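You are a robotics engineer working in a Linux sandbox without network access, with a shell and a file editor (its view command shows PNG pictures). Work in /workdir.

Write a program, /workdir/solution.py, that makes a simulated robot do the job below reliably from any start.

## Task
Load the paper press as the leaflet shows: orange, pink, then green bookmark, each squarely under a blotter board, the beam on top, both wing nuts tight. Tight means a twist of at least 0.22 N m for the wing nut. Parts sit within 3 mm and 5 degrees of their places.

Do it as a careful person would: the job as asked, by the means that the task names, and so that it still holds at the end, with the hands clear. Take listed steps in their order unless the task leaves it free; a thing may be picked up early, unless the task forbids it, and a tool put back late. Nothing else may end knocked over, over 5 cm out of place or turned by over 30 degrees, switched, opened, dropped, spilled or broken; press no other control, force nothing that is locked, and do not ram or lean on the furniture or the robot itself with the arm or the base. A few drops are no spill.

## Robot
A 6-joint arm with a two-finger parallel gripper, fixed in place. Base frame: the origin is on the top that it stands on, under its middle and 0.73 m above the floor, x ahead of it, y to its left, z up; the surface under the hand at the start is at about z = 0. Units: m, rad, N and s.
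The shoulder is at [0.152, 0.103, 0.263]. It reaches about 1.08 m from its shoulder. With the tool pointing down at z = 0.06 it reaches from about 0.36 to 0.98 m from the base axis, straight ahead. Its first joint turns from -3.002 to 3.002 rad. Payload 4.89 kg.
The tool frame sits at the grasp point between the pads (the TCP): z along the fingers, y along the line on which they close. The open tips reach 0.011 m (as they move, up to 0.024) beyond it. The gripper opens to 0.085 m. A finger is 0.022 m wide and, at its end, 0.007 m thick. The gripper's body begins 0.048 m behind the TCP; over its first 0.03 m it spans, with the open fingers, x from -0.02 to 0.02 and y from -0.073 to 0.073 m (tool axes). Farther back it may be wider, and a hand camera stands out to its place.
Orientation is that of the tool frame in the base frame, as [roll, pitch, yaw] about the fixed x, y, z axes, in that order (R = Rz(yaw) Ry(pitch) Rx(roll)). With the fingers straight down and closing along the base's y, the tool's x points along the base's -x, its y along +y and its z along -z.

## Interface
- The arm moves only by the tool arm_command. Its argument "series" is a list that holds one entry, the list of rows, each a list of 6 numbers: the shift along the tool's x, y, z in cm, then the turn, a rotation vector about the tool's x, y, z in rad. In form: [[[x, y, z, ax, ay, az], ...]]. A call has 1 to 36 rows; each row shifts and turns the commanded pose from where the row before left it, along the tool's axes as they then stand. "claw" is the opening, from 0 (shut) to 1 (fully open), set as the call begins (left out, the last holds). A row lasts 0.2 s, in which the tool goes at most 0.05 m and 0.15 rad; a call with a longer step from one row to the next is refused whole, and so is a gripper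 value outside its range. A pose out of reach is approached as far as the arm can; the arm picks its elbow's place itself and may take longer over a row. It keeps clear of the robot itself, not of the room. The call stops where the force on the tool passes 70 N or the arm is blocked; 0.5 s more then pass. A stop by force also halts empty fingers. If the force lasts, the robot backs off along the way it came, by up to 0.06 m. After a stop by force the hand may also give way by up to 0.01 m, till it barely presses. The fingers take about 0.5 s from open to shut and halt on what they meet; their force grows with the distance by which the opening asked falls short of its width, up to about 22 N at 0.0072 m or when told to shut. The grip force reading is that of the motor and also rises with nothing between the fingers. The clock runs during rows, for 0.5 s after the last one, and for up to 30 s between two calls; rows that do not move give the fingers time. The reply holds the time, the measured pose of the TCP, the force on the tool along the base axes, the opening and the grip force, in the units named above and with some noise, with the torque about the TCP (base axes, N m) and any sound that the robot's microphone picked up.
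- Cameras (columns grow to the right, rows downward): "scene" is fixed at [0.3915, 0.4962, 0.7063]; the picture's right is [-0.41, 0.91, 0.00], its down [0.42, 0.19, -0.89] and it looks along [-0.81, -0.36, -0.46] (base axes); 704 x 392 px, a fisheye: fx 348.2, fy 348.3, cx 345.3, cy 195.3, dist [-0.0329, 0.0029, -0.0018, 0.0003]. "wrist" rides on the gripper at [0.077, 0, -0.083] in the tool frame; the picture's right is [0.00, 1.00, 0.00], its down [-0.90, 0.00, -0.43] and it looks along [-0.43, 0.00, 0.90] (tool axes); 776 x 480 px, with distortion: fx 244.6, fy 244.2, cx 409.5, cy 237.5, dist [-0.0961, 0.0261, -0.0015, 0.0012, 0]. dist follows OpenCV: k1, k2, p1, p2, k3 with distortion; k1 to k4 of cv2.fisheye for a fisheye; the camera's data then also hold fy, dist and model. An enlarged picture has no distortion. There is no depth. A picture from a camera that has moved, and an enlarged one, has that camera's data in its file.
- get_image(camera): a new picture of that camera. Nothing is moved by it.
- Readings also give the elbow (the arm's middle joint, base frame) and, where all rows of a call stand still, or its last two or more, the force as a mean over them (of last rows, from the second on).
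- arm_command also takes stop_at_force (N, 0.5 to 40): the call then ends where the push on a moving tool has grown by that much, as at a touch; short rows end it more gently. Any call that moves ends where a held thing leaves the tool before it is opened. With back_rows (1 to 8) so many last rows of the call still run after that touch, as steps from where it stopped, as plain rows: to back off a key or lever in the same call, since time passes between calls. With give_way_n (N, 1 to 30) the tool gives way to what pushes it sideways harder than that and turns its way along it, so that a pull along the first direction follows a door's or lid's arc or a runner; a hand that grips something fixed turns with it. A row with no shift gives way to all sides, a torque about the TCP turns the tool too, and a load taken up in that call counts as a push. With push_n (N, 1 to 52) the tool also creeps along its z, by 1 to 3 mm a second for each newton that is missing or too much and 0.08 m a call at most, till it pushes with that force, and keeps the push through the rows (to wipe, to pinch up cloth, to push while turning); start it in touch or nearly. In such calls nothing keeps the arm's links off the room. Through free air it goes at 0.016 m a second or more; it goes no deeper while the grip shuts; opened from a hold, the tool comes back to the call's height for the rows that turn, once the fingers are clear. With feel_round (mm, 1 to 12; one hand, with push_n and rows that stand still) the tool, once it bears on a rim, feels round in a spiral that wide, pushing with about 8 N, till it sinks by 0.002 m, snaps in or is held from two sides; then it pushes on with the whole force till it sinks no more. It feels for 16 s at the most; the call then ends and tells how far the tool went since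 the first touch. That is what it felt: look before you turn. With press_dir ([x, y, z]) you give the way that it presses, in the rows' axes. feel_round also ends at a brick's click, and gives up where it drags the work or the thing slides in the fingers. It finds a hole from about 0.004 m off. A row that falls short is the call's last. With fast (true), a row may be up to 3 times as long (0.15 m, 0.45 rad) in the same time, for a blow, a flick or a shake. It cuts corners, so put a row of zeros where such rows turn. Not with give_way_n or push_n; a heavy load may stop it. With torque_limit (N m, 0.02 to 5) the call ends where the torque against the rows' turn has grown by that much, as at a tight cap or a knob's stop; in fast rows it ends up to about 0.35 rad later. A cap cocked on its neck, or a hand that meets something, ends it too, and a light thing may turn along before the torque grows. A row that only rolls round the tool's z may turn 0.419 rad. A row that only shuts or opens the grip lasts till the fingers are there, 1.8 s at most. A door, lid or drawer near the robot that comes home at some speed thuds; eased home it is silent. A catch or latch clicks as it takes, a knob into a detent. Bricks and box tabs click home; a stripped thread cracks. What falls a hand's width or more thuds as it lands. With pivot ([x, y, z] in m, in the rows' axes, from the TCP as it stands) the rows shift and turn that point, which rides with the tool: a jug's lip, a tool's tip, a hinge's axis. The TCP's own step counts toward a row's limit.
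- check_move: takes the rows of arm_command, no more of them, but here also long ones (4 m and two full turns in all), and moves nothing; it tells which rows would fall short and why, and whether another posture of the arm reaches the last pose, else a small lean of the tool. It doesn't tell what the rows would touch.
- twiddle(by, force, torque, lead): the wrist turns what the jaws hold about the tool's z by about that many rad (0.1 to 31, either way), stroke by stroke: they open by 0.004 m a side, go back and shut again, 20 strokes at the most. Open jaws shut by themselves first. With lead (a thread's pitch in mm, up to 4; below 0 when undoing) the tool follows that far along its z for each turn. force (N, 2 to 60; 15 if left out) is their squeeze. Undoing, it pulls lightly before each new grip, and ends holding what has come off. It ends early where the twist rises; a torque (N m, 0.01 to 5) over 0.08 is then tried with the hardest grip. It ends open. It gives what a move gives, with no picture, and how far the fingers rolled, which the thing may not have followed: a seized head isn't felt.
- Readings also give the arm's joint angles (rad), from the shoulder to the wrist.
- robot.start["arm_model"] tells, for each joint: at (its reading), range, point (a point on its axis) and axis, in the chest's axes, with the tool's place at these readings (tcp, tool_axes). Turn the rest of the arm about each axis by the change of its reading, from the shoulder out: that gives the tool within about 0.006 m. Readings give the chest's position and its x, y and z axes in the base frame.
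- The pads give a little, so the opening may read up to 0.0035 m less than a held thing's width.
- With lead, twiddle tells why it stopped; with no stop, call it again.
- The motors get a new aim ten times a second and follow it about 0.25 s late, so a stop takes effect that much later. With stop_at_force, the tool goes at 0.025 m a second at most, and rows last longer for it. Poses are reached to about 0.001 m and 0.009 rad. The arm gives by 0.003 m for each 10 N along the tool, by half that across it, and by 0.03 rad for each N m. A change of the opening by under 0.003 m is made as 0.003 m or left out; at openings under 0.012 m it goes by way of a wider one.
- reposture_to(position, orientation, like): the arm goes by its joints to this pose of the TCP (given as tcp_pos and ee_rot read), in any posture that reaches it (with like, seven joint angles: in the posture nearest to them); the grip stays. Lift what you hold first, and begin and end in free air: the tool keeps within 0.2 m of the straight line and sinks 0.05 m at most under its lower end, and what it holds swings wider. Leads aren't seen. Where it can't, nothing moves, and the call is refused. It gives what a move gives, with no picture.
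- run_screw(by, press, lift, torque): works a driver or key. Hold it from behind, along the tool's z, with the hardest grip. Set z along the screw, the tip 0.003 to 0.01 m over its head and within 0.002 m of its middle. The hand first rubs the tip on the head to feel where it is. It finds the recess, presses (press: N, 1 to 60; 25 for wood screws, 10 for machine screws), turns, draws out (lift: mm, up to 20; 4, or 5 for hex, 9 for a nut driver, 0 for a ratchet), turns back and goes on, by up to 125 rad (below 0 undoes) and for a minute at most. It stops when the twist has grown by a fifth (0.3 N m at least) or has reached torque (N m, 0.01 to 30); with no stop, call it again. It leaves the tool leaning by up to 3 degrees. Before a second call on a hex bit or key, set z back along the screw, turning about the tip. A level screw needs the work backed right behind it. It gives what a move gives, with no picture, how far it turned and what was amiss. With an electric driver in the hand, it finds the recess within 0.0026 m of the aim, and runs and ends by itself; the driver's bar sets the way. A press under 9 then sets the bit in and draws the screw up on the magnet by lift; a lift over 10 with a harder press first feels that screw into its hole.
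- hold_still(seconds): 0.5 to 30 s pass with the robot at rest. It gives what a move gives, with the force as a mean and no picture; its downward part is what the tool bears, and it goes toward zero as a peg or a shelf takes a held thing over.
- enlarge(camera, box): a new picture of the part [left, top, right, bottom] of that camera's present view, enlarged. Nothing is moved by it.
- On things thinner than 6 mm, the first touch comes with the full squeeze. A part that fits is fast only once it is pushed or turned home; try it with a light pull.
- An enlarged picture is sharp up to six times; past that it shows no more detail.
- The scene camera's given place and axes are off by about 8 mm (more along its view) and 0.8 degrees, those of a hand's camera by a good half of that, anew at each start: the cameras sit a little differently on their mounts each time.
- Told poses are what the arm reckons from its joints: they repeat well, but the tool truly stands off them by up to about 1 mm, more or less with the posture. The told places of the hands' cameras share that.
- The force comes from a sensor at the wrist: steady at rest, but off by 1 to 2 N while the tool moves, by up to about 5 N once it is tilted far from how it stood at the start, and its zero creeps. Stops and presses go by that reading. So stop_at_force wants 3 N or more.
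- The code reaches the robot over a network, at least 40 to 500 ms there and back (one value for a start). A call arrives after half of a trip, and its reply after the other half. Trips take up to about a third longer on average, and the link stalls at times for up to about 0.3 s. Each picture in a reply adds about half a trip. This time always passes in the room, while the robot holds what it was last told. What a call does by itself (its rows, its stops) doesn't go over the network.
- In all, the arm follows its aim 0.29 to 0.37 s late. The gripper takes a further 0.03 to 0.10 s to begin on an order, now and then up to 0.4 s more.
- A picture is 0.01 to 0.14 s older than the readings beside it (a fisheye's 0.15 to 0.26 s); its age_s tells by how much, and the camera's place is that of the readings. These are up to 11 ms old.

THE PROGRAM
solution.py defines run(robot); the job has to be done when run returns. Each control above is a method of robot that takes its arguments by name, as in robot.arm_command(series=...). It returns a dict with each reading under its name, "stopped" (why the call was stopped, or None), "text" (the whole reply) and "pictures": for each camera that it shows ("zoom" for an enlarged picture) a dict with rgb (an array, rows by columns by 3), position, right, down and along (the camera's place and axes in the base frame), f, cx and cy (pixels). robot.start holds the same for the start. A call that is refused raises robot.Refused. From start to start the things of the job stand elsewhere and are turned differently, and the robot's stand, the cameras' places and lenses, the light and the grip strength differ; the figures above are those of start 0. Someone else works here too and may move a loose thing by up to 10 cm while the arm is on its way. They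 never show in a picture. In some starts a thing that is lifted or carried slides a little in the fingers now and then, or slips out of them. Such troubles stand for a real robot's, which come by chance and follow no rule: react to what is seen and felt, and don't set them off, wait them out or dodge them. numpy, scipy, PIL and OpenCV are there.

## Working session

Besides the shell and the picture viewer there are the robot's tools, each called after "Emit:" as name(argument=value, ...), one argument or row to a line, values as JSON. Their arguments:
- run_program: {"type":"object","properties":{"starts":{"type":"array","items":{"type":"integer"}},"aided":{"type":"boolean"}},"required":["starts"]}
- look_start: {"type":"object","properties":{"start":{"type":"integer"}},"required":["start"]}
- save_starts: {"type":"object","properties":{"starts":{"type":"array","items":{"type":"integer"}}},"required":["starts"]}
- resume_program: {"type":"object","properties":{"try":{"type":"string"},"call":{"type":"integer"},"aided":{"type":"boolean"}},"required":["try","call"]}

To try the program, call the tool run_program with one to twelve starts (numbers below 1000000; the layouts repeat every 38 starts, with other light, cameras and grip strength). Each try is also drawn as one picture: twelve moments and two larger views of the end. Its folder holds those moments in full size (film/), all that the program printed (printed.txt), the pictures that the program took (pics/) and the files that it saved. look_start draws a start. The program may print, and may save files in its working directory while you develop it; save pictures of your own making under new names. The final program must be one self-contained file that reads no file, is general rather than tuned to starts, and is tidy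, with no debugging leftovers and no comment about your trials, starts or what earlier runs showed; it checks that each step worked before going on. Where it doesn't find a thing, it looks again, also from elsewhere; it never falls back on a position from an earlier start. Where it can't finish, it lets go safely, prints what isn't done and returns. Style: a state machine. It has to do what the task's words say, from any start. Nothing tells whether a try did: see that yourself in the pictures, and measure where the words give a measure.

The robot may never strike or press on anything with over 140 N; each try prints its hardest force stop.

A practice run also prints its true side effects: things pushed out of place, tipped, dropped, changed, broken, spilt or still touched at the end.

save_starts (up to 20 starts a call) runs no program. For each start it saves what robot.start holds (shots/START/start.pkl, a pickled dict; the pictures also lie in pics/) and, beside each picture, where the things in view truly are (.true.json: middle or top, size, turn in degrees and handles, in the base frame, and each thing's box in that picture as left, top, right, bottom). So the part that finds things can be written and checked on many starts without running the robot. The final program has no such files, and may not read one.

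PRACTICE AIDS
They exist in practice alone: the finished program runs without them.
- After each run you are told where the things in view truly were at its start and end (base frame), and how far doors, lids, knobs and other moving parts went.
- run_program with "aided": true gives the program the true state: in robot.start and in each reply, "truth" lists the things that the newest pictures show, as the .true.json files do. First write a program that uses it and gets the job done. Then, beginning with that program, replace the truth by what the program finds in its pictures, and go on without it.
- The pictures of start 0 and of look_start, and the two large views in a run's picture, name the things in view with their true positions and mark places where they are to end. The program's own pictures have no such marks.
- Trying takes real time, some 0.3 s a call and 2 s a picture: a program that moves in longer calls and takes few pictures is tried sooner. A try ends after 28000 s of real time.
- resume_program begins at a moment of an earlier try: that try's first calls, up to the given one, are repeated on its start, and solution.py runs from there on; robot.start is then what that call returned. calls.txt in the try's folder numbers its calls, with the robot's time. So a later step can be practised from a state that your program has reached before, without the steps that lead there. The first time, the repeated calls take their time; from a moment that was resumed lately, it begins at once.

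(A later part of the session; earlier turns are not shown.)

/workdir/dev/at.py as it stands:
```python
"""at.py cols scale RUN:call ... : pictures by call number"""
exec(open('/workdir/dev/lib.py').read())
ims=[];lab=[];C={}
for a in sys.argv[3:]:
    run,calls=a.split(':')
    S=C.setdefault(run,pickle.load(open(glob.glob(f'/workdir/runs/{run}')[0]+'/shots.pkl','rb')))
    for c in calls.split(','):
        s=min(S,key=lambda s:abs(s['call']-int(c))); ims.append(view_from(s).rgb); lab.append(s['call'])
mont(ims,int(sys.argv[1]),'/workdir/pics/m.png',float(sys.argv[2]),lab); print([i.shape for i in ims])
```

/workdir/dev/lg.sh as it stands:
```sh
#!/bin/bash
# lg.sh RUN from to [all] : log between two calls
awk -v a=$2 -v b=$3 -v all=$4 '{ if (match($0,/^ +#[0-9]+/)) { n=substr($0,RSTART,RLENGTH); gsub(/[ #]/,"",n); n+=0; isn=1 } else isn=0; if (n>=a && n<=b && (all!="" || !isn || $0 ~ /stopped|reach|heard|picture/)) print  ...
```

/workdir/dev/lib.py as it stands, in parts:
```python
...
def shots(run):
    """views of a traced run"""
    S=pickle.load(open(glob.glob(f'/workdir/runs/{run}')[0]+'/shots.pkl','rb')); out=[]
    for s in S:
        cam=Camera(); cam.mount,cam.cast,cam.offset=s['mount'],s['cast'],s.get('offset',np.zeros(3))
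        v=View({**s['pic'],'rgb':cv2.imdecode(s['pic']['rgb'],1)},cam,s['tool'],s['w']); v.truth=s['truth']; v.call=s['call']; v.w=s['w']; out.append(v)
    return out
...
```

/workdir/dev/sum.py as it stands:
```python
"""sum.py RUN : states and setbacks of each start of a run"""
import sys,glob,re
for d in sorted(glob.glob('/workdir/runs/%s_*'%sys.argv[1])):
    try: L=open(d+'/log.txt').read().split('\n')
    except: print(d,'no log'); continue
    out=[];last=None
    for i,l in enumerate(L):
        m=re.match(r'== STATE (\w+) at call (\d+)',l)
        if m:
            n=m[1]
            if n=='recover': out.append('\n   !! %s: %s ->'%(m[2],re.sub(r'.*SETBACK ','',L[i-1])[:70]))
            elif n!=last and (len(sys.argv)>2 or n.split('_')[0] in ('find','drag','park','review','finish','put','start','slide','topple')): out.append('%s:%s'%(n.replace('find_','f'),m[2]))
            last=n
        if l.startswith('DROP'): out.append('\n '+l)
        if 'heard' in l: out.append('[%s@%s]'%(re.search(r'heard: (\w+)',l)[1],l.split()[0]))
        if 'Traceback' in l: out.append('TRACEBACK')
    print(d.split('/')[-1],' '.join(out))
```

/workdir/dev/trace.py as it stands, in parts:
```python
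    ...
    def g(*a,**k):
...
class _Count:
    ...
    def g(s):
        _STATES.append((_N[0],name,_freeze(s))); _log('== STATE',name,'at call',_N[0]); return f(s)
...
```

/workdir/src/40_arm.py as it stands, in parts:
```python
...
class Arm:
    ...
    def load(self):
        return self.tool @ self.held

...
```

Emit:
run_program(
  starts=[0,2,3,4,8,9,11,12,15,16,20,26],
  aided=true,
)

```text
start 0: the program ran to its end; ended at 316 s after 217 calls; force stops 0; side effects: none; picture: runs/036_start0/film.png
truly, at the start (base frame, m): press base middle [0.251, -0.547, 0.046], turned -87.0 degrees; orange bookmark middle [0.302, -0.271, 0.017], turned -78.0 degrees; blotter board middle [0.208, -0.827, 0.02], turned -88.0 degrees; pink bookmark middle [0.383, -0.254, 0.017], turned -78.0 degrees; blotter board middle [0.289, -0.825, 0.02], turned -88.0 degrees; green bookmark middle [0.222, -0.288, 0.017], turned -78.0 degrees; blotter board middle [0.371, -0.822, 0.02], turned -88.0 degrees; press beam middle [0.416, -0.512, 0.017], turned -85.0 degrees; wing nut middle [0.352, -0.668, 0.009], turned -85.0 degrees; wing nut middle [0.09, -0.628, 0.009], turned -162.0 degrees; press leaflet middle [0.57, -0.558, 0.133], turned -91.0 degrees; bookmark rest middle [0.302, -0.271, 0.008], turned -78.0 degrees; beam rest middle [0.386, -0.514, 0.008], turned -85.0 degrees
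truly, at the end (base frame, m): press base middle [0.251, -0.547, 0.046], turned -87.0 degrees; orange bookmark middle [0.252, -0.547, 0.031], turned -87.0 degrees; blotter board middle [0.208, -0.827, 0.02], turned -88.0 degrees; pink bookmark middle [0.383, -0.254, 0.017], turned -78.0 degrees; blotter board middle [0.148, -0.543, 0.004], turned -89.0 degrees; green bookmark middle [0.222, -0.288, 0.017], turned -78.0 degrees; blotter board middle [0.371, -0.822, 0.02], turned -88.0 degrees; press beam middle [0.416, -0.512, 0.017], turned -85.0 degrees; wing nut middle [0.352, -0.668, 0.009], turned -85.0 degrees; wing nut middle [0.087, -0.64, 0.011], turned 178.0 degrees; beam rest middle [0.386, -0.514, 0.008], turned -85.0 degrees; bookmark rest middle [0.302, -0.271, 0.008], turned -78.0 degrees; blotter rest middle [0.29, -0.825, 0.008], turned -88.0 degrees; press leaflet middle [0.57, -0.558, 0.133], turned -91.0 degrees
Setback: the held part slipped out of the fingers
Setback: the held part slipped out of the fingers
Setback: the held part slipped out of the fingers
Setback: the blotter board is not seen in the fingers
Setback: the held part slipped out of the fingers
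Setback: the blotter board is not seen in the fingers
Setback: the blotter board is not seen in the fingers
Setback: the blotter board is not seen in the fingers
Not done: lay the blotter board, lay the pink bookmark, lay the blotter board, lay the green bookmark, lay the blotter board, lay the beam, put a wing nut on its stud, put a wing nut on its stud, tighten the wing nuts

start 2: the program ran to its end; ended at 307 s after 184 calls; force stops 0; side effects: none; picture: runs/036_start2/film.png
truly, at the start (base frame, m): press base middle [0.245, -0.53, 0.046], turned -90.0 degrees; orange bookmark middle [0.292, -0.28, 0.017], turned -91.0 degrees; blotter board middle [0.215, -0.817, 0.02], turned -83.0 degrees; pink bookmark middle [0.374, -0.281, 0.017], turned -91.0 degrees; blotter board middle [0.296, -0.808, 0.02], turned -83.0 degrees; green bookmark middle [0.21, -0.278, 0.017], turned -91.0 degrees; blotter board middle [0.378, -0.798, 0.02], turned -83.0 degrees; press beam middle [0.415, -0.53, 0.017], turned -90.0 degrees; wing nut middle [0.333, -0.402, 0.009], turned 52.0 degrees; wing nut middle [0.302, -0.628, 0.009], turned 91.0 degrees; bookmark rest middle [0.292, -0.28, 0.008], turned -91.0 degrees; press leaflet middle [0.56, -0.551, 0.133], turned -91.0 degrees; beam rest middle [0.385, -0.53, 0.008], turned -90.0 degrees; orange t-shirt middle [0.301, 0.053, 0.036], its own corners (two of the hem, then the upper outer ends) [[0.305, -0.026, 0.005], [0.297, 0.046, 0.005], [0.399, 0.102, 0.005], [0.224, -0.002, 0.005]], the middle of its top edge [0.324, 0.137, 0.009], 21% lying open; shirt basket middle [0.31, 0.05, 0.043], turned 0.0 degrees
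truly, at the end (base frame, m): 
Setback: the held part slipped out of the fingers
Setback: the orange bookmark does not lie in its place
Setback: the held part slipped out of the fingers
Setback: the blotter board does not lie in its place
Setback: the blotter board is not seen in the fingers
Setback: the blotter board is not seen in the fingers
Setback: the blotter board is not seen in the fingers
Setback: the blotter board is not seen in the fingers
Not done: lay the blotter board, lay the pink bookmark, lay the blotter board, lay the green bookmark, lay the blotter board, lay the beam, put a wing nut on its stud, put a wing nut on its stud, tighten the wing nuts

start 3: the program ran to its end; ended at 370 s after 230 calls; force stops 0; side effects: none; picture: runs/036_start3/film.png
truly, at the start (base frame, m): press base middle [0.246, -0.53, 0.046], turned -87.0 degrees; orange bookmark middle [0.296, -0.27, 0.017], turned -77.0 degrees; blotter board middle [0.227, -0.846, 0.02], turned -79.0 degrees; pink bookmark middle [0.376, -0.251, 0.017], turned -77.0 degrees; blotter board middle [0.308, -0.831, 0.02], turned -79.0 degrees; green bookmark middle [0.216, -0.289, 0.017], turned -77.0 degrees; blotter board middle [0.388, -0.816, 0.02], turned -79.0 degrees; press beam middle [0.415, -0.53, 0.017], turned -90.0 degrees; wing nut middle [0.351, -0.439, 0.017], turned 69.0 degrees; wing nut middle [0.131, -0.556, 0.009], turned 4.0 degrees; blotter rest middle [0.308, -0.831, 0.008], turned -79.0 degrees; beam rest middle [0.385, -0.53, 0.008], turned -90.0 degrees
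truly, at the end (base frame, m): press base middle [0.246, -0.53, 0.046], turned -87.0 degrees; blotter board middle [0.227, -0.846, 0.02], turned -79.0 degrees; pink bookmark middle [0.376, -0.251, 0.017], turned -77.0 degrees; blotter board middle [0.308, -0.831, 0.02], turned -79.0 degrees; green bookmark middle [0.216, -0.289, 0.017], turned -77.0 degrees; blotter board middle [0.245, -0.53, 0.036], turned -87.0 degrees; press beam middle [0.415, -0.53, 0.017], turned -90.0 degrees; wing nut middle [0.351, -0.439, 0.017], turned 69.0 degrees; wing nut middle [0.087, -0.568, 0.009], turned -11.0 degrees; beam rest middle [0.385, -0.53, 0.008], turned -90.0 degrees; bookmark rest middle [0.296, -0.27, 0.008], turned -77.0 degrees; press leaflet middle [0.565, -0.509, 0.133], turned -91.0 degrees; blotter rest middle [0.308, -0.831, 0.008], turned -79.0 degrees
Setback: the held part slipped out of the fingers
Setback: the fingers came down on something at the orange bookmark
Setback: the held part slipped out of the fingers
Setback: the blotter board is not seen in the fingers
Setback: the blotter board is not seen in the fingers
Setback: the blotter board is not seen in the fingers
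Setback: the blotter board is not seen in the fingers
Not done: lay the blotter board, lay the pink bookmark, lay the blotter board, lay the green bookmark, lay the blotter board, lay the beam, put a wing nut on its stud, put a wing nut on its stud, tighten the wing nuts

start 4: the program ran to its end; ended at 711 s after 398 calls; force stops 0; side effects: none; picture: runs/036_start4/film.png
truly, at the start (base frame, m): press base middle [0.241, -0.599, 0.046], turned -90.0 degrees; orange bookmark middle [0.302, -0.33, 0.017], turned -103.0 degrees; blotter board middle [0.214, -0.861, 0.02], turned -95.0 degrees; pink bookmark middle [0.381, -0.349, 0.017], turned -103.0 degrees; blotter board middle [0.296, -0.869, 0.02], turned -95.0 degrees; green bookmark middle [0.222, -0.311, 0.017], turned -103.0 degrees; blotter board middle [0.377, -0.877, 0.02], turned -95.0 degrees; press beam middle [0.415, -0.58, 0.017], turned -90.0 degrees; wing nut middle [0.314, -0.588, 0.009], turned 103.0 degrees; wing nut middle [0.152, -0.652, 0.009], turned -65.0 degrees; beam rest middle [0.385, -0.58, 0.008], turned -90.0 degrees; bookmark rest middle [0.302, -0.33, 0.008], turned -103.0 degrees; blotter rest middle [0.296, -0.869, 0.008], turned -95.0 degrees; press leaflet middle [0.571, -0.58, 0.133], turned -91.0 degrees
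truly, at the end (base frame, m): press base middle [0.241, -0.599, 0.046], turned -90.0 degrees; blotter board middle [0.241, -0.598, 0.078], turned -90.0 degrees; pink bookmark middle [0.242, -0.599, 0.041], turned -90.0 degrees; blotter board middle [0.295, -0.869, 0.02], turned -95.0 degrees; green bookmark middle [0.222, -0.311, 0.017], turned -103.0 degrees; blotter board middle [0.241, -0.598, 0.036], turned -91.0 degrees; press beam middle [0.415, -0.58, 0.017], turned -90.0 degrees; wing nut middle [0.314, -0.588, 0.009], turned 103.0 degrees; wing nut middle [0.069, -0.663, 0.009], turned -79.0 degrees; blotter rest middle [0.296, -0.869, 0.008], turned -95.0 degrees
Setback: the held part slipped out of the fingers
Setback: the held part slipped out of the fingers
Setback: the blotter board does not lie in its place
Setback: the fingers did not get the blotter board
Setback: the held part slipped out of the fingers
Setback: the held part slipped out of the fingers
Setback: the blotter board does not lie in its place
Setback: the press is not as it was left
Setback: the pink bookmark was not found
Setback: the pink bookmark was not found
Setback: the pink bookmark was not found
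Setback: the pink bookmark was not found
Setback: the pink bookmark was not found
Setback: the pink bookmark was not found
Not done: lay the pink bookmark, lay the blotter board, lay the green bookmark, lay the blotter board, lay the beam, put a wing nut on its stud, put a wing nut on its stud, tighten the wing nuts

start 8: the program ran to its end; ended at 1081 s after 629 calls; force stops 0; side effects: none; picture: runs/036_start8/film.png
truly, at the start (base frame, m): press base middle [0.248, -0.485, 0.046], turned -92.0 degrees; orange bookmark middle [0.324, -0.231, 0.017], turned -86.0 degrees; blotter board middle [0.234, -0.772, 0.02], turned -92.0 degrees; pink bookmark middle [0.406, -0.224, 0.017], turned -86.0 degrees; blotter board middle [0.316, -0.774, 0.02], turned -92.0 degrees; green bookmark middle [0.242, -0.237, 0.017], turned -86.0 degrees; blotter board middle [0.398, -0.777, 0.02], turned -92.0 degrees; press beam middle [0.415, -0.48, 0.017], turned -90.0 degrees; wing nut middle [0.338, -0.615, 0.009], turned -55.0 degrees; wing nut middle [0.111, -0.535, 0.009], turned 155.0 degrees; press leaflet middle [0.568, -0.453, 0.133], turned -92.0 degrees; beam rest middle [0.385, -0.48, 0.008], turned -90.0 degrees; bookmark rest middle [0.324, -0.231, 0.008], turned -86.0 degrees
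truly, at the end (base frame, m): press base middle [0.248, -0.485, 0.046], turned -92.0 degrees; orange bookmark middle [0.235, -0.485, 0.031], turned -93.0 degrees; blotter board middle [0.248, -0.485, 0.046], turned -92.0 degrees; blotter board middle [0.249, -0.485, 0.036], turned -92.0 degrees; blotter board middle [0.247, -0.485, 0.056], turned -92.0 degrees; press beam middle [0.312, -0.486, 0.022], turned -92.0 degrees; wing nut middle [0.372, -0.639, 0.009], turned 21.0 degrees; wing nut middle [0.074, -0.531, 0.009], turned 146.0 degrees; blotter rest middle [0.318, -0.752, 0.008], turned -91.0 degrees
Setback: the held part slipped out of the fingers
Setback: the press is not as it was left
Setback: the held part slipped out of the fingers
Setback: the held part slipped out of the fingers
Setback: the held part slipped out of the fingers
Setback: the held part slipped out of the fingers
Setback: the held part slipped out of the fingers
Setback: the held part slipped out of the fingers
Setback: the held part slipped out of the fingers
Setback: the blotter board is not seen in the fingers
Setback: the press is not as it was left
Setback: the held part slipped out of the fingers
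Setback: the beam was not found
Setback: the beam was not found
Setback: the beam was not found
Setback: the fingers came down on something at the beam
Setback: the fingers came down on something at the beam
Setback: the beam was not found
Not done: lay the beam, put a wing nut on its stud, put a wing nut on its stud, tighten the wing nuts

start 9: the program ran to its end; ended at 459 s after 298 calls; force stops 0; side effects: none; picture: runs/036_start9/film.png
truly, at the start (base frame, m): press base middle [0.245, -0.53, 0.046], turned -90.0 degrees; orange bookmark middle [0.289, -0.285, 0.017], turned -87.0 degrees; blotter board middle [0.237, -0.793, 0.02], turned -96.0 degrees; pink bookmark middle [0.371, -0.28, 0.017], turned -87.0 degrees; blotter board middle [0.319, -0.802, 0.02], turned -96.0 degrees; green bookmark middle [0.207, -0.289, 0.017], turned -87.0 degrees; blotter board middle [0.4, -0.811, 0.02], turned -96.0 degrees; press beam middle [0.417, -0.509, 0.017], turned -87.0 degrees; wing nut middle [0.137, -0.475, 0.009], turned -80.0 degrees; wing nut middle [0.324, -0.525, 0.009], turned 121.0 degrees; beam rest middle [0.387, -0.51, 0.008], turned -87.0 degrees; bookmark rest middle [0.289, -0.285, 0.008], turned -87.0 degrees; press leaflet middle [0.565, -0.519, 0.133], turned -91.0 degrees; blotter rest middle [0.319, -0.802, 0.008], turned -96.0 degrees
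truly, at the end (base frame, m): press base middle [0.246, -0.53, 0.046], turned -90.0 degrees; blotter board middle [0.092, -0.526, 0.004], turned -84.0 degrees; pink bookmark middle [0.129, -0.539, 0.007], turned -85.0 degrees; blotter board middle [0.246, -0.53, 0.036], turned -90.0 degrees; green bookmark middle [0.207, -0.289, 0.017], turned -87.0 degrees; blotter board middle [0.4, -0.811, 0.02], turned -96.0 degrees; press beam middle [0.417, -0.509, 0.017], turned -87.0 degrees; wing nut middle [0.046, -0.473, 0.009], turned -86.0 degrees; wing nut middle [0.324, -0.525, 0.009], turned 121.0 degrees; beam rest middle [0.387, -0.51, 0.008], turned -87.0 degrees; bookmark rest middle [0.289, -0.285, 0.008], turned -87.0 degrees; blotter rest middle [0.319, -0.802, 0.008], turned -96.0 degrees; press leaflet middle [0.565, -0.519, 0.133], turned -91.0 degrees
Setback: the held part slipped out of the fingers
Setback: the held part slipped out of the fingers
Setback: the held part slipped out of the fingers
Setback: the press is not as it was left
Setback: the held part slipped out of the fingers
Setback: the fingers came down on something at the blotter board
Setback: the fingers came down on something at the blotter board
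Setback: the fingers came down on something at the blotter board
Setback: the fingers did not get the blotter board
Not done: lay the blotter board, lay the green bookmark, lay the blotter board, lay the beam, put a wing nut on its stud, put a wing nut on its stud, tighten the wing nuts

start 11: the program ran to its end; ended at 644 s after 519 calls; force stops 0; side effects: none; picture: runs/036_start11/film.png
truly, at the start (base frame, m): press base middle [0.256, -0.44, 0.046], turned -89.0 degrees; orange bookmark middle [0.294, -0.173, 0.017], turned -95.0 degrees; blotter board middle [0.219, -0.728, 0.02], turned -86.0 degrees; pink bookmark middle [0.376, -0.181, 0.017], turned -95.0 degrees; blotter board middle [0.301, -0.722, 0.02], turned -86.0 degrees; green bookmark middle [0.212, -0.166, 0.017], turned -95.0 degrees; blotter board middle [0.383, -0.716, 0.02], turned -86.0 degrees; press beam middle [0.419, -0.428, 0.017], turned -87.0 degrees; wing nut middle [0.135, -0.447, 0.009], turned 53.0 degrees; wing nut middle [0.07, -0.492, 0.009], turned -33.0 degrees; beam rest middle [0.389, -0.429, 0.008], turned -87.0 degrees; bookmark rest middle [0.294, -0.173, 0.008], turned -95.0 degrees
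truly, at the end (base frame, m): press base middle [0.256, -0.44, 0.046], turned -89.0 degrees; blotter board middle [0.219, -0.728, 0.02], turned -86.0 degrees; blotter board middle [0.256, -0.439, 0.046], turned -89.0 degrees; green bookmark middle [0.212, -0.166, 0.017], turned -95.0 degrees; blotter board middle [0.256, -0.44, 0.036], turned -89.0 degrees; press beam middle [0.419, -0.428, 0.017], turned -87.0 degrees; wing nut middle [0.078, -0.391, 0.009], turned 12.0 degrees; wing nut middle [0.07, -0.492, 0.009], turned -33.0 degrees; bookmark rest middle [0.294, -0.173, 0.008], turned -95.0 degrees; beam rest middle [0.389, -0.429, 0.008], turned -87.0 degrees; press leaflet middle [0.562, -0.434, 0.133], turned -90.0 degrees; orange t-shirt middle [0.301, 0.153, 0.036], its own corners (two of the hem, then the upper outer ends) [[0.305, 0.074, 0.005], [0.297, 0.146, 0.005], [0.399, 0.202, 0.005], [0.224, 0.098, 0.005]], the middle of its top edge [0.324, 0.237, 0.009], 21% lying open; shirt basket middle [0.31, 0.15, 0.043], turned 0.0 degrees
Setback: the held part slipped out of the fingers
Setback: the orange bookmark was not found
Setback: the held part slipped out of the fingers
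Setback: the blotter board does not lie in its place
Setback: the held part slipped out of the fingers
Setback: the pink bookmark does not lie in its place
Setback: the pink bookmark does not lie in its place
Setback: the held part slipped out of the fingers
Setback: the green bookmark is out of reach
Setback: the green bookmark is out of reach
Setback: the green bookmark is out of reach
Setback: the green bookmark is out of reach
Setback: the green bookmark is out of reach
Setback: the green bookmark is out of reach
Not done: lay the green bookmark, lay the blotter board, lay the beam, put a wing nut on its stud, put a wing nut on its stud, tighten the wing nuts

start 12: the program ran to its end; ended at 482 s after 303 calls; force stops 0; side effects: none; picture: runs/036_start12/film.png
truly, at the start (base frame, m): press base middle [0.245, -0.43, 0.046], turned -90.0 degrees; orange bookmark middle [0.29, -0.186, 0.017], turned -86.0 degrees; blotter board middle [0.245, -0.715, 0.02], turned -89.0 degrees; pink bookmark middle [0.372, -0.181, 0.017], turned -86.0 degrees; blotter board middle [0.327, -0.714, 0.02], turned -89.0 degrees; green bookmark middle [0.208, -0.191, 0.017], turned -86.0 degrees; blotter board middle [0.409, -0.713, 0.02], turned -89.0 degrees; press beam middle [0.415, -0.43, 0.017], turned -90.0 degrees; wing nut middle [0.113, -0.503, 0.009], turned 173.0 degrees; wing nut middle [0.337, -0.57, 0.011], turned -174.0 degrees; press leaflet middle [0.565, -0.413, 0.133], turned -90.0 degrees; bookmark rest middle [0.29, -0.186, 0.008], turned -86.0 degrees; beam rest middle [0.385, -0.43, 0.008], turned -90.0 degrees
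truly, at the end (base frame, m): press base middle [0.245, -0.43, 0.046], turned -90.0 degrees; orange bookmark middle [0.244, -0.43, 0.031], turned -91.0 degrees; blotter board middle [0.245, -0.715, 0.02], turned -89.0 degrees; pink bookmark middle [0.245, -0.43, 0.041], turned -90.0 degrees; blotter board middle [0.245, -0.43, 0.036], turned -90.0 degrees; green bookmark middle [0.208, -0.191, 0.017], turned -86.0 degrees; blotter board middle [0.151, -0.472, 0.004], turned -80.0 degrees; press beam middle [0.415, -0.43, 0.017], turned -90.0 degrees; wing nut middle [0.077, -0.51, 0.009], turned -161.0 degrees; wing nut middle [0.337, -0.57, 0.011], turned -174.0 degrees; beam rest middle [0.385, -0.43, 0.008], turned -90.0 degrees; bookmark rest middle [0.29, -0.186, 0.008], turned -86.0 degrees; blotter rest middle [0.327, -0.714, 0.008], turned -89.0 degrees; press leaflet middle [0.565, -0.413, 0.133], turned -90.0 degrees
Setback: the held part slipped out of the fingers
Setback: the orange bookmark does not lie in its place
Setback: the held part slipped out of the fingers
Setback: the blotter board does not lie in its place
Setback: the held part slipped out of the fingers
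Setback: the held part slipped out of the fingers
Setback: the blotter board is not seen in the fingers
Setback: the blotter board is not seen in the fingers
Setback: the blotter board is not seen in the fingers
Setback: the blotter board is not seen in the fingers
Setback: the fingers did not get the blotter board
Not done: lay the blotter board, lay the green bookmark, lay the blotter board, lay the beam, put a wing nut on its stud, put a wing nut on its stud, tighten the wing nuts

start 15: the program ran to its end; ended at 915 s after 550 calls; force stops 0; side effects: none; picture: runs/036_start15/film.png
truly, at the start (base frame, m): press base middle [0.245, -0.53, 0.046], turned -90.0 degrees; orange bookmark middle [0.301, -0.274, 0.017], turned -92.0 degrees; blotter board middle [0.234, -0.808, 0.02], turned -88.0 degrees; pink bookmark middle [0.383, -0.278, 0.017], turned -92.0 degrees; blotter board middle [0.316, -0.805, 0.02], turned -88.0 degrees; green bookmark middle [0.22, -0.271, 0.017], turned -92.0 degrees; blotter board middle [0.397, -0.802, 0.02], turned -88.0 degrees; press beam middle [0.419, -0.53, 0.017], turned -95.0 degrees; wing nut middle [0.337, -0.544, 0.017], turned -89.0 degrees; wing nut middle [0.127, -0.7, 0.009], turned 166.0 degrees
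truly, at the end (base frame, m): press base middle [0.24, -0.528, 0.046], turned -90.0 degrees; blotter board middle [0.239, -0.527, 0.046], turned -90.0 degrees; pink bookmark middle [0.22, -0.522, 0.041], turned -89.0 degrees; blotter board middle [0.24, -0.528, 0.056], turned -91.0 degrees; blotter board middle [0.24, -0.528, 0.036], turned -90.0 degrees; press beam middle [0.308, -0.522, 0.013], turned -91.0 degrees; wing nut middle [0.369, -0.547, 0.016], turned -67.0 degrees; wing nut middle [0.127, -0.7, 0.009], turned 166.0 degrees; beam rest middle [0.389, -0.528, 0.008], turned -95.0 degrees; press leaflet middle [0.566, -0.525, 0.133], turned -90.0 degrees; bookmark rest middle [0.301, -0.274, 0.008], turned -92.0 degrees; blotter rest middle [0.316, -0.805, 0.008], turned -88.0 degrees
Setback: the held part slipped out of the fingers
Setback: the held part slipped out of the fingers
Setback: the held part slipped out of the fingers
Setback: the held part slipped out of the fingers
Setback: the held part slipped out of the fingers
Setback: the blotter board does not lie in its place
Setback: the held part slipped out of the fingers
Setback: the held part slipped out of the fingers
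Setback: the held part slipped out of the fingers
Setback: the blotter board does not lie in its place
Setback: the held part slipped out of the fingers
Not done: lay the beam, put a wing nut on its stud, put a wing nut on its stud, tighten the wing nuts

start 16: the program ran to its end; ended at 252 s after 148 calls; force stops 0; side effects: none; picture: runs/036_start16/film.png
truly, at the start (base frame, m): press base middle [0.245, -0.43, 0.046], turned -90.0 degrees; orange bookmark middle [0.322, -0.186, 0.017], turned -88.0 degrees; blotter board middle [0.234, -0.731, 0.02], turned -91.0 degrees; pink bookmark middle [0.404, -0.183, 0.017], turned -88.0 degrees; blotter board middle [0.316, -0.732, 0.02], turned -91.0 degrees; green bookmark middle [0.24, -0.189, 0.017], turned -88.0 degrees; blotter board middle [0.398, -0.733, 0.02], turned -91.0 degrees; press beam middle [0.416, -0.446, 0.017], turned -95.0 degrees; wing nut middle [0.139, -0.496, 0.009], turned -105.0 degrees; wing nut middle [0.147, -0.394, 0.009], turned -32.0 degrees
truly, at the end (base frame, m): press base middle [0.245, -0.43, 0.046], turned -90.0 degrees; orange bookmark middle [0.234, -0.428, 0.031], turned -91.0 degrees; blotter board middle [0.234, -0.731, 0.02], turned -91.0 degrees; pink bookmark middle [0.404, -0.183, 0.017], turned -88.0 degrees; blotter board middle [0.14, -0.43, 0.021], turned -90.0 degrees; green bookmark middle [0.24, -0.189, 0.017], turned -88.0 degrees; blotter board middle [0.398, -0.733, 0.02], turned -91.0 degrees; press beam middle [0.416, -0.446, 0.017], turned -95.0 degrees; beam rest middle [0.386, -0.443, 0.008], turned -95.0 degrees; bookmark rest middle [0.322, -0.186, 0.008], turned -88.0 degrees; press leaflet middle [0.569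, -0.423, 0.133], turned -90.0 degrees; blotter rest middle [0.316, -0.732, 0.008], turned -91.0 degrees
Setback: the held part slipped out of the fingers
Setback: the held part slipped out of the fingers
Setback: the blotter board is not seen in the fingers
Setback: the blotter board is not seen in the fingers
Setback: the blotter board is not seen in the fingers
Setback: the blotter board is not seen in the fingers
Not done: lay the blotter board, lay the pink bookmark, lay the blotter board, lay the green bookmark, lay the blotter board, lay the beam, put a wing nut on its stud, put a wing nut on its stud, tighten the wing nuts

start 20: the program ran to its end; ended at 335 s after 217 calls; force stops 0; side effects: none; picture: runs/036_start20/film.png
truly, at the start (base frame, m): press base middle [0.245, -0.53, 0.046], turned -90.0 degrees; orange bookmark middle [0.291, -0.285, 0.017], turned -82.0 degrees; blotter board middle [0.231, -0.796, 0.02], turned -91.0 degrees; pink bookmark middle [0.372, -0.274, 0.017], turned -82.0 degrees; blotter board middle [0.313, -0.798, 0.02], turned -91.0 degrees; green bookmark middle [0.21, -0.296, 0.017], turned -82.0 degrees; blotter board middle [0.395, -0.799, 0.02], turned -91.0 degrees; press beam middle [0.415, -0.53, 0.017], turned -90.0 degrees; wing nut middle [0.107, -0.638, 0.009], turned -21.0 degrees; wing nut middle [0.324, -0.654, 0.009], turned 58.0 degrees
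truly, at the end (base frame, m): press base middle [0.245, -0.53, 0.046], turned -90.0 degrees; blotter board middle [0.246, -0.53, 0.036], turned -90.0 degrees; pink bookmark middle [0.372, -0.274, 0.017], turned -82.0 degrees; blotter board middle [0.141, -0.53, 0.007], turned -90.0 degrees; green bookmark middle [0.21, -0.296, 0.017], turned -82.0 degrees; blotter board middle [0.395, -0.799, 0.02], turned -91.0 degrees; press beam middle [0.415, -0.53, 0.017], turned -90.0 degrees; wing nut middle [0.099, -0.64, 0.009], turned -13.0 degrees; wing nut middle [0.324, -0.654, 0.009], turned 58.0 degrees; beam rest middle [0.385, -0.53, 0.008], turned -90.0 degrees; bookmark rest middle [0.291, -0.285, 0.008], turned -82.0 degrees; blotter rest middle [0.313, -0.798, 0.008], turned -91.0 degrees; press leaflet middle [0.554, -0.555, 0.133], turned -90.0 degrees
Setback: the held part slipped out of the fingers
Setback: the held part slipped out of the fingers
Setback: the held part slipped out of the fingers
Setback: the blotter board does not lie in its place
Setback: the press is not as it was left
Setback: the held part slipped out of the fingers
Setback: the blotter board does not lie in its place
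Setback: the press is not as it was left
Not done: lay the blotter board, lay the pink bookmark, lay the blotter board, lay the green bookmark, lay the blotter board, lay the beam, put a wing nut on its stud, put a wing nut on its stud, tighten the wing nuts

start 26: the program ran to its end; ended at 460 s after 286 calls; force stops 0; side effects: none; picture: runs/036_start26/film.png
truly, at the start (base frame, m): press base middle [0.251, -0.594, 0.046], turned -92.0 degrees; orange bookmark middle [0.303, -0.323, 0.017], turned -110.0 degrees; blotter board middle [0.24, -0.857, 0.02], turned -86.0 degrees; pink bookmark middle [0.38, -0.351, 0.017], turned -110.0 degrees; blotter board middle [0.321, -0.852, 0.02], turned -86.0 degrees; green bookmark middle [0.226, -0.295, 0.017], turned -110.0 degrees; blotter board middle [0.403, -0.847, 0.02], turned -86.0 degrees; press beam middle [0.415, -0.58, 0.017], turned -90.0 degrees; wing nut middle [0.344, -0.542, 0.017], turned -86.0 degrees; wing nut middle [0.352, -0.655, 0.017], turned 14.0 degrees; bookmark rest middle [0.303, -0.323, 0.008], turned -110.0 degrees; beam rest middle [0.385, -0.58, 0.008], turned -90.0 degrees; press leaflet middle [0.563, -0.605, 0.133], turned -90.0 degrees
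truly, at the end (base frame, m): press base middle [0.251, -0.594, 0.046], turned -92.0 degrees; orange bookmark middle [0.248, -0.592, 0.031], turned -93.0 degrees; blotter board middle [0.24, -0.857, 0.02], turned -86.0 degrees; pink bookmark middle [0.157, -0.585, 0.006], turned -91.0 degrees; blotter board middle [0.252, -0.594, 0.036], turned -92.0 degrees; green bookmark middle [0.226, -0.295, 0.017], turned -110.0 degrees; blotter board middle [0.107, -0.574, 0.004], turned -87.0 degrees; press beam middle [0.415, -0.58, 0.017], turned -90.0 degrees; wing nut middle [0.344, -0.542, 0.017], turned -86.0 degrees; wing nut middle [0.352, -0.655, 0.017], turned 14.0 degrees; beam rest middle [0.385, -0.58, 0.008], turned -90.0 degrees; bookmark rest middle [0.303, -0.323, 0.008], turned -110.0 degrees; blotter rest middle [0.322, -0.852, 0.008], turned -86.0 degrees; press leaflet middle [0.563, -0.605, 0.133], turned -90.0 degrees
Setback: the held part slipped out of the fingers
Setback: the press is not as it was left
Setback: the held part slipped out of the fingers
Setback: the blotter board does not lie in its place
Setback: the press is not as it was left
Setback: the held part slipped out of the fingers
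Setback: the held part slipped out of the fingers
Setback: the fingers came down on something at the blotter board
Setback: the fingers came down on something at the blotter board
Setback: the fingers came down on something at the blotter board
Setback: the fingers came down on something at the blotter board
Setback: the fingers came down on something at the blotter board
Setback: the fingers came down on something at the blotter board
Not done: lay the blotter board, lay the green bookmark, lay the blotter board, lay the beam, put a wing nut on its stud, put a wing nut on its stud, tighten the wing nuts
```

```bash
cd /workdir; python dev/sum.py 036 | sed 's/the held part slipped out of the fingers/slip/; s/the fingers came down on something at the/came down/; s/blotter //; s/ bookmark//' | tr -d '\n' | sed 's/036_start/\n\n036_start/g; s/  */ /g' | cut -c1-1100
```

```text
036_start0 fpress:0 fpart:26 !! 39: slip -> fpart:41 DROP 0 orange 74 !! 63: slip -> fpart:65 drag_part:69 fpart:75 drag_part:79 fpart:85 fpart:114 DROP 1 board 52 !! 133: slip -> fpart:135 !! 152: the board is not seen in the fingers -> put_back:152 review_stack:155 fpart:157 !! 167: slip -> fpart:169 !! 180: the board is not seen in the fingers -> put_back:180 review_stack:183 fpart:185 !! 196: the board is not seen in the fingers -> put_back:196 review_stack:199 fpart:201 !! 212: the board is not seen in the fingers -> put_back:212

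036_start11 fpress:0 fpart:26 DROP 0 orange 53 !! 43: slip -> fpart:45 topple_part:54 fpart:61 drag_part:81 fpart:87 drag_part:96 fpart:103 !! 128: the orange was not found -> fpart:130 fpart:162 DROP 1 board 12 !! 179: slip -> !! 183: the board does not lie in its place -> fpart:185 fpart:218 DROP 2 pink 2 !! 239: slip -> !! 243: the pink does not lie in its place -> fpart:245 slide_part:249 !! 257: the pink does not lie in its place -> fpart:259 slide_part:263 fpart:271 DROP 3 board 78 !! 290: slip -> fpart:292 drag_part:296 fpart:302 fpart:328 drag_part:355 !! 357: the green is out of reach -> fpart:359 drag_part:382 !! 384: the green is out of reach -> fpart:386 drag_part:409 !! 411: the green is out of reach -> fpart:413 drag_part:436 !! 438: the green is out of reach -> fpart:440 drag_part:463 !! 465: the green is out of reach -> fpart:467 drag_part:490 !! 492: the green is out of reach -> fpart:494

036_start12 fpress:0 fpart:26 DROP 0 orange 40 !! 43: slip -> fpart:45 slide_part:49 !! 57: the orange does not lie in its place -> fpart:59 slide_part:63 fpart:71 DROP 1 board 11 !! 90: slip -> !! 94: the board does not lie in its place -> fpart:96 fpart:125 DROP 2 pink 49 !! 147: slip -> fpart:149 drag_part:160 fpart:166 drag_part:170 fpart:179 fpart:202 DROP 3 board 49 !! 221: slip -> fpart:223 !! 239: the board is not seen in the fingers -> put_back:239 review_stack:242 fpart:244 !! 255: the board is not seen in the fingers -> put_back:255 review_stack:258 fpart:260 !! 271: the board is not seen in the fingers -> put_back:271 review_stack:274 fpart:276 !! 287: the board is not seen in the fingers -> put_back:287 review_stack:290 fpart:292

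036_start15 fpress:0 fpart:26 DROP 0 orange 76 !! 43: slip -> fpart:45 drag_part:49 fpart:55 drag_part:59 fpart:65 !! 75: slip -> fpart:77 fpart:108 DROP 1 board 60 !! 127: slip -> fpart:129 drag_part:138 fpart:144 fpart:168 DROP 2 pink 17 !! 187: slip -> fpart:191 DROP 3 board 14 !! 210: slip -> !! 214: the board does not lie in its place -> fpart:216 !! 234: slip -> fpart:236 fpart:267 DROP 4 green 45 !! 286: slip -> fpart:288 drag_part:297 fpart:303 fpart:327 DROP 5 board 5 !! 346: slip -> !! 350: the board does not lie in its place -> fpart:352 fpart:381 DROP 6 beam -42 !! 400: slip -> fpart:402 topple_part:411 fpart:418 topple_part:428 fpart:436 topple_part:445 fpart:452 topple_part:461 fpart:468 topple_part:478 fpart:485 topple_part:494 fpart:501 topple_part:510 fpart:517 topple_part:532 fpart:539

036_start16 fpress:0 fpart:26 DROP 0 orange 11 !! 43: slip -> fpart:47 DROP 1 board 31 !! 66: slip -> fpart:68 !! 90: the board is not seen in the fingers -> put_back:90 review_stack:96 fpart:98 !! 109: the board is not seen in the fingers -> put_back:109 review_stack:112 fpart:114 !! 125: the board is not seen in the fingers -> put_back:125 review_stack:128 fpart:130 !! 141: the board is not seen in the fingers -> put_back:141 review_stack:144

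036_start2 fpress:0 fpart:26 DROP 0 orange 42 !! 43: slip -> fpart:45 slide_part:49 !! 57: the orange does not lie in its place -> fpart:59 slide_part:63 fpart:72 DROP 1 board 5 !! 91: slip -> !! 95: the board does not lie in its place -> fpart:97 drag_part:116 fpart:122 !! 133: the board is not seen in the fingers -> put_back:133 review_stack:136 fpart:138 !! 149: the board is not seen in the fingers -> put_back:149 review_stack:152 fpart:154 !! 165: the board is not seen in the fingers -> put_back:165 review_stack:168 fpart:170 !! 181: the board is not seen in the fingers ->

036_start20 fpress:0 fpart:26 !! 39: slip -> fpart:41 DROP 0 orange 44 !! 63: slip -> fpart:65 slide_part:69 fpart:77 DROP 1 board 41 !! 96: slip -> fpart:98 !! 129: the board does not lie in its place -> fpart:131 !! 152: the press is not as it was left -> put_back:152 !! 154: slip -> fpart:156 !! 190: the board does not lie in its place -> fpart:192 !! 212: the press is not as it was left -> put_back:212

036_start26 fpress:0 fpart:26 DROP 0 orange 38 !! 43: slip -> fpart:45 slide_part:49 fpart:57 !! 77: the press is not as it was left -> put_back:77 review_stack:82 fpart:84 DROP 1 board 4 !! 100: slip -> !! 104: the board does not lie in its place -> fpart:106 !! 127: the press is not as it was left -> put_back:127 review_stack:132 fpart:134 fpart:157 DROP 2 pink 12 !! 176: slip -> fpart:180 DROP 3 board 65 !! 203: slip -> fpart:205 !! 219: came down board -> fpart:221 !! 229: came down board -> fpart:231 !! 239: came down board -> fpart:241 drag_part:245 fpart:251 !! 259: came down board -> fpart:261 !! 269: came down board -> fpart:271 !! 282: came down board ->

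036_start3 fpress:0 fpart:26 DROP 0 orange 61 !! 43: slip -> fpart:45 drag_part:54 fpart:60 drag_part:64 fpart:70 !! 80: came down orange -> fpart:82 fpart:105 DROP 1 board 36 !! 124: slip -> fpart:126 !! 156: the board is not seen in the fingers -> put_back:156 review_stack:162 fpart:164 !! 179: the board is not seen in the fingers -> put_back:179 review_stack:182 fpart:184 !! 199: the board is not seen in the fingers -> put_back:199 review_stack:202 fpart:204

036_start4 fpress:0 fpart:26 DROP 0 orange 78 !! 43: slip -> fpart:45 drag_part:49 fpart:55 fpart:85 DROP 1 board 19 !! 110: slip -> !! 114: the board does not lie in its place -> fpart:116 topple_part:125 fpart:132 drag_part:141 fpart:147 !! 156: the fingers did not get the board -> fpart:158 fpart:183 DROP 2 pink 35 !! 202: slip -> fpart:204 drag_part:213 fpart:219 drag_part:224 fpart:230 fpart:258 DROP 3 board 2 !! 281: slip -> !! 285: the board does not lie in its place -> fpart:287 !! 312: the press is not as it was left -> put_back:312 review_stack:317 fpart:319 !! 334: the pink was not found -> fpart:336 !! 346: the pink was not found -> fpart:348 !! 358: the pink was not found -> fpart:360 !! 370: the pink was not found -> fpart:372 !! 382: the pink was not found -> fpart:384 !! 394: the pink was not found ->

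036_start8 fpress:0 fpart:26 DROP 0 orange 13 !! 43: slip -> fpart:47 !! 65: the press is not as it was left -> put_back:65 review_stack:70 fpart:72 !! 85: slip -> fpart:87 DROP 1 board 21 !! 108: slip -> fpart:110 drag_part:119 fpart:125 fpart:151 DROP 2 pink 78 !! 170: slip -> fpart:172 drag_part:176 fpart:185 fpart:208 DROP 3 board 66 !! 227: slip -> fpart:229 drag_part:238 fpart:244 fpart:271 DROP 4 green 41 !! 290: slip -> fpart:292 drag_part:301 fpart:307 fpart:329 !! 344: slip -> fpart:346 DROP 5 board 20 !! 368: slip -> fpart:370 drag_part:379 fpart:385 !! 400: the board is not seen in the fingers -> put_back:400 review_stack:405 fpart:407 fpart:433 !! 449: the press is not as it was left -> put_back:449 review_stack:454 fpart:456 DROP 6 beam -31 !! 472: slip -> fpart:474 !! 494: the beam was not found -> fpart:496 !! 531: the beam was not found -> fpart:533 !! 543: the beam was not found -> fpart:545 !! 570: came down beam -> fpart:572 !! 588: came down beam -> fpart:590 !! 625: the beam was not found ->

036_start9 fpress:0 fpart:26 DROP 0 orange 82 !! 43: slip -> fpart:45 topple_part:49 fpart:56 drag_part:75 fpart:81 drag_part:85 fpart:94 fpart:117 DROP 1 board 69 !! 136: slip -> fpart:138 fpart:169 DROP 2 pink 12 !! 188: slip -> fpart:192 !! 208: the press is not as it was left -> put_back:208 review_stack:213 fpart:215 DROP 3 board 50 !! 231: slip -> fpart:233 !! 246: came down board -> fpart:248 !! 256: came down board -> fpart:258 !! 266: came down board -> fpart:268 drag_part:272 fpart:278 !! 294: the fingers did not get the board ->
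```

```bash
cd /workdir && dev/lg.sh 036_start0 133 153 | cut -c1-150; python dev/at.py 3 0.66 036_start0:139,152 036_start12:239 036_start16:90 036_start2:133 036_start3:156
```

```text
 ! lay_part SETBACK the held part slipped out of the fingers
== STATE recover at call 133
> recover
> release
 < release None  (0.0s)
 < recover choose  (0.0s)
== STATE find_part at call 135
> find_part
> inspect board (200.5 -546.8 12.0|0.0 0.0 93.6)
 #137 picture 43
 #139 picture 44
 #140 picture 45
 < find_parts [(146.2 -543.4 7.1|0.0 0.0 91.2)]  (5.4s)
 #142 picture 46
 #144 picture 47
 < inspect (146.2 -543.0 7.0|0.0 0.0 91.3)  (6.7s)
 < find_part take_part  (6.7s)
== STATE take_part at call 144
> take_part
 #152 picture 48
 ! measure_held SETBACK the blotter board is not seen in the fingers
 ! take_part SETBACK the blotter board is not seen in the fingers
== STATE recover at call 152
> recover
 < recover put_back  (0.0s)
== STATE put_back at call 152
> put_back
 #153 t232.2 (146.6 -543.2 20.2|-0.0 0.1 91.2) w56.0 g21.3 F[-0.3  0.5  0. ] Tz0.030 q6 -0.11 stopped in row 7: FORCE
[(481, 776, 3), (481, 776, 3), (481, 776, 3), (481, 776, 3), (481, 776, 3), (481, 776, 3)]
```

View /workdir/pics/m.png

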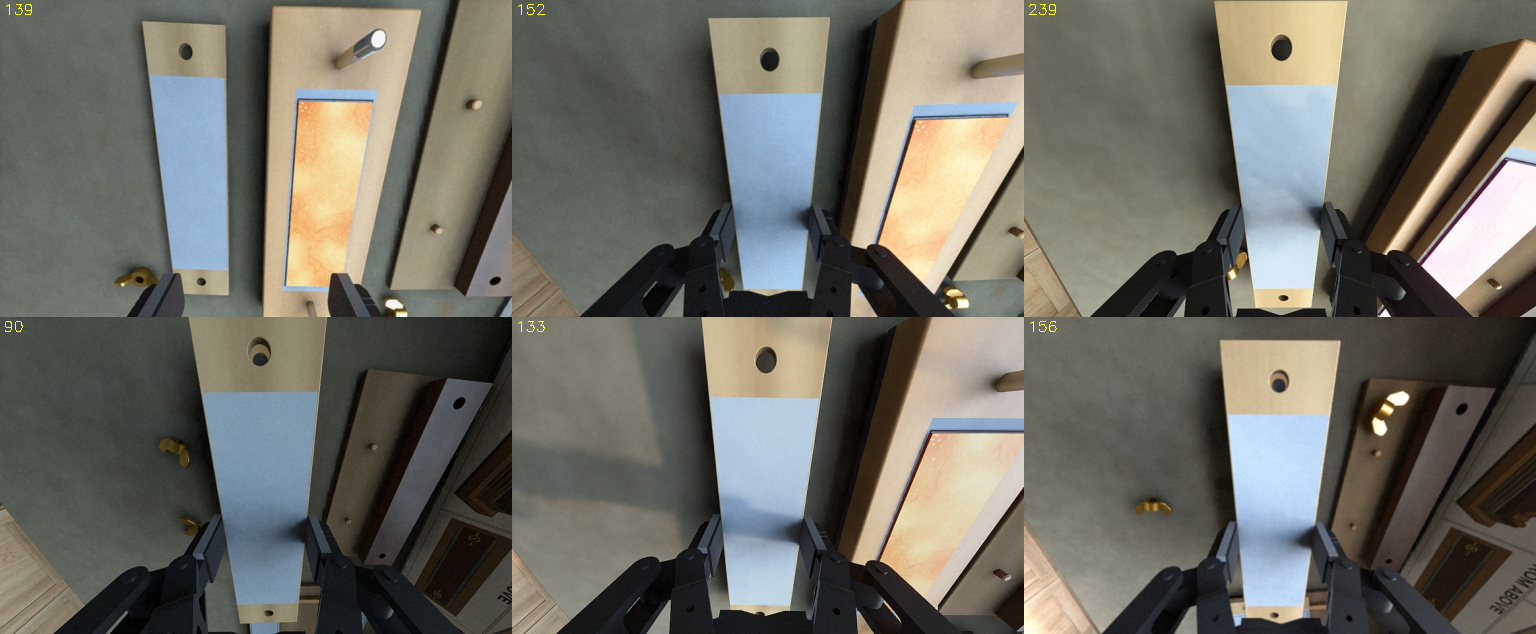

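```bash
cd /workdir && cat > dev/slips.py <<'EOF'
import sys,glob,re
import numpy as np
tot=0
for pat in sys.argv[1:]:
 for d in sorted(glob.glob('/workdir/runs/%s*/log.txt'%pat)):
    L=open(d).read().split('\n'); st=None; t0=None; prev=None; out=[]; n=0
    for i,l in enumerate(L):
        m=re.match(r'== STATE (\w+)',l)
        if m:
            st=m[1]
            if st in('take_part','take_nut'): t0=None; what=st[5:]
        m=re.match(r' +#(\d+) t([\d.]+) \(([-\d.]+) ([-\d.]+) ([-\d.]+)\|.*w([\d.]+) g([\d.]+)',l)
        if m:
            t=float(m[2]); p=np.array([float(m[k]) for k in (3,4,5)])
            if t0 is None and st in('take_part','take_nut') and float(m[7])>3 and float(m[6])>10: t0=t; p0=p; w=float(m[6]); n+=1
            if 'left the tool' in l and t0 is not None and not L[i-1].startswith('DROP') and what=='part':
                out.append('#%s %s w%.0f dt%.1f d%.0f z%.0f'%(m[1],st,w,t-t0,np.linalg.norm((p-p0)[:2]),p[2]))
    tot+=n
    if out: print(d.split('/')[-2],n,' | '.join(out))
print(tot)
EOF
python dev/slips.py 02 03; python - <<'EOF'
import pickle
P=pickle.load(open('/workdir/runs/036_start0/shots.pkl','rb'))
s=[s for s in P if s['call']==139][0]; print([t for t in s['truth'] if 'board' in t['name']])
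EOF
ls pics | head -40
```

```text
033_start0 14 #179 carry_part w56 dt5.3 d246 z68
033_start14 20 #188 lay_part w56 dt6.6 d277 z124
035_start0 30 #510 carry_part w56 dt5.2 d207 z68
035_start12 9 #183 take_part w47 dt1.4 d0 z50
035_start28 20 #177 carry_part w50 dt5.2 d314 z64 | #268 carry_part w50 dt3.7 d165 z74 | #391 carry_part w56 dt6.6 d365 z89 | #415 carry_part w56 dt3.8 d1 z88
036_start0 9 #39 carry_part w50 dt5.2 d321 z64 | #167 take_part w56 dt1.6 d0 z40
036_start15 14 #75 take_part w50 dt1.6 d0 z40 | #234 carry_part w56 dt3.7 d19 z79
036_start20 7 #39 carry_part w50 dt4.7 d242 z63 | #154 put_back w56 dt9.4 d1 z58
036_start8 17 #85 carry_part w56 dt5.9 d339 z68 | #344 carry_part w56 dt4.3 d104 z89
323
[{'name': 'blotter board', 'centre': [0.208, -0.827, 0.02], 'size': [0.226, 0.056, 0.008], 'yaw': -88.0, 'tilt': 0, 'foot_top_z': [0.016, 0.024]}, {'name': 'blotter board', 'centre': [0.146, -0.544, 0.004], 'size': [0.226, 0.056, 0.008], 'yaw': -89.0, 'tilt': 180, 'foot_top_z': [0.0, 0.008]}, {'name': 'blotter board', 'centre': [0.371, -0.822, 0.02], 'size': [0.226, 0.056, 0.008], 'yaw': -88.0, 'tilt': 0, 'foot_top_z': [0.016, 0.024]}]
leaf.png
m.png
m1.png
mont.png
```

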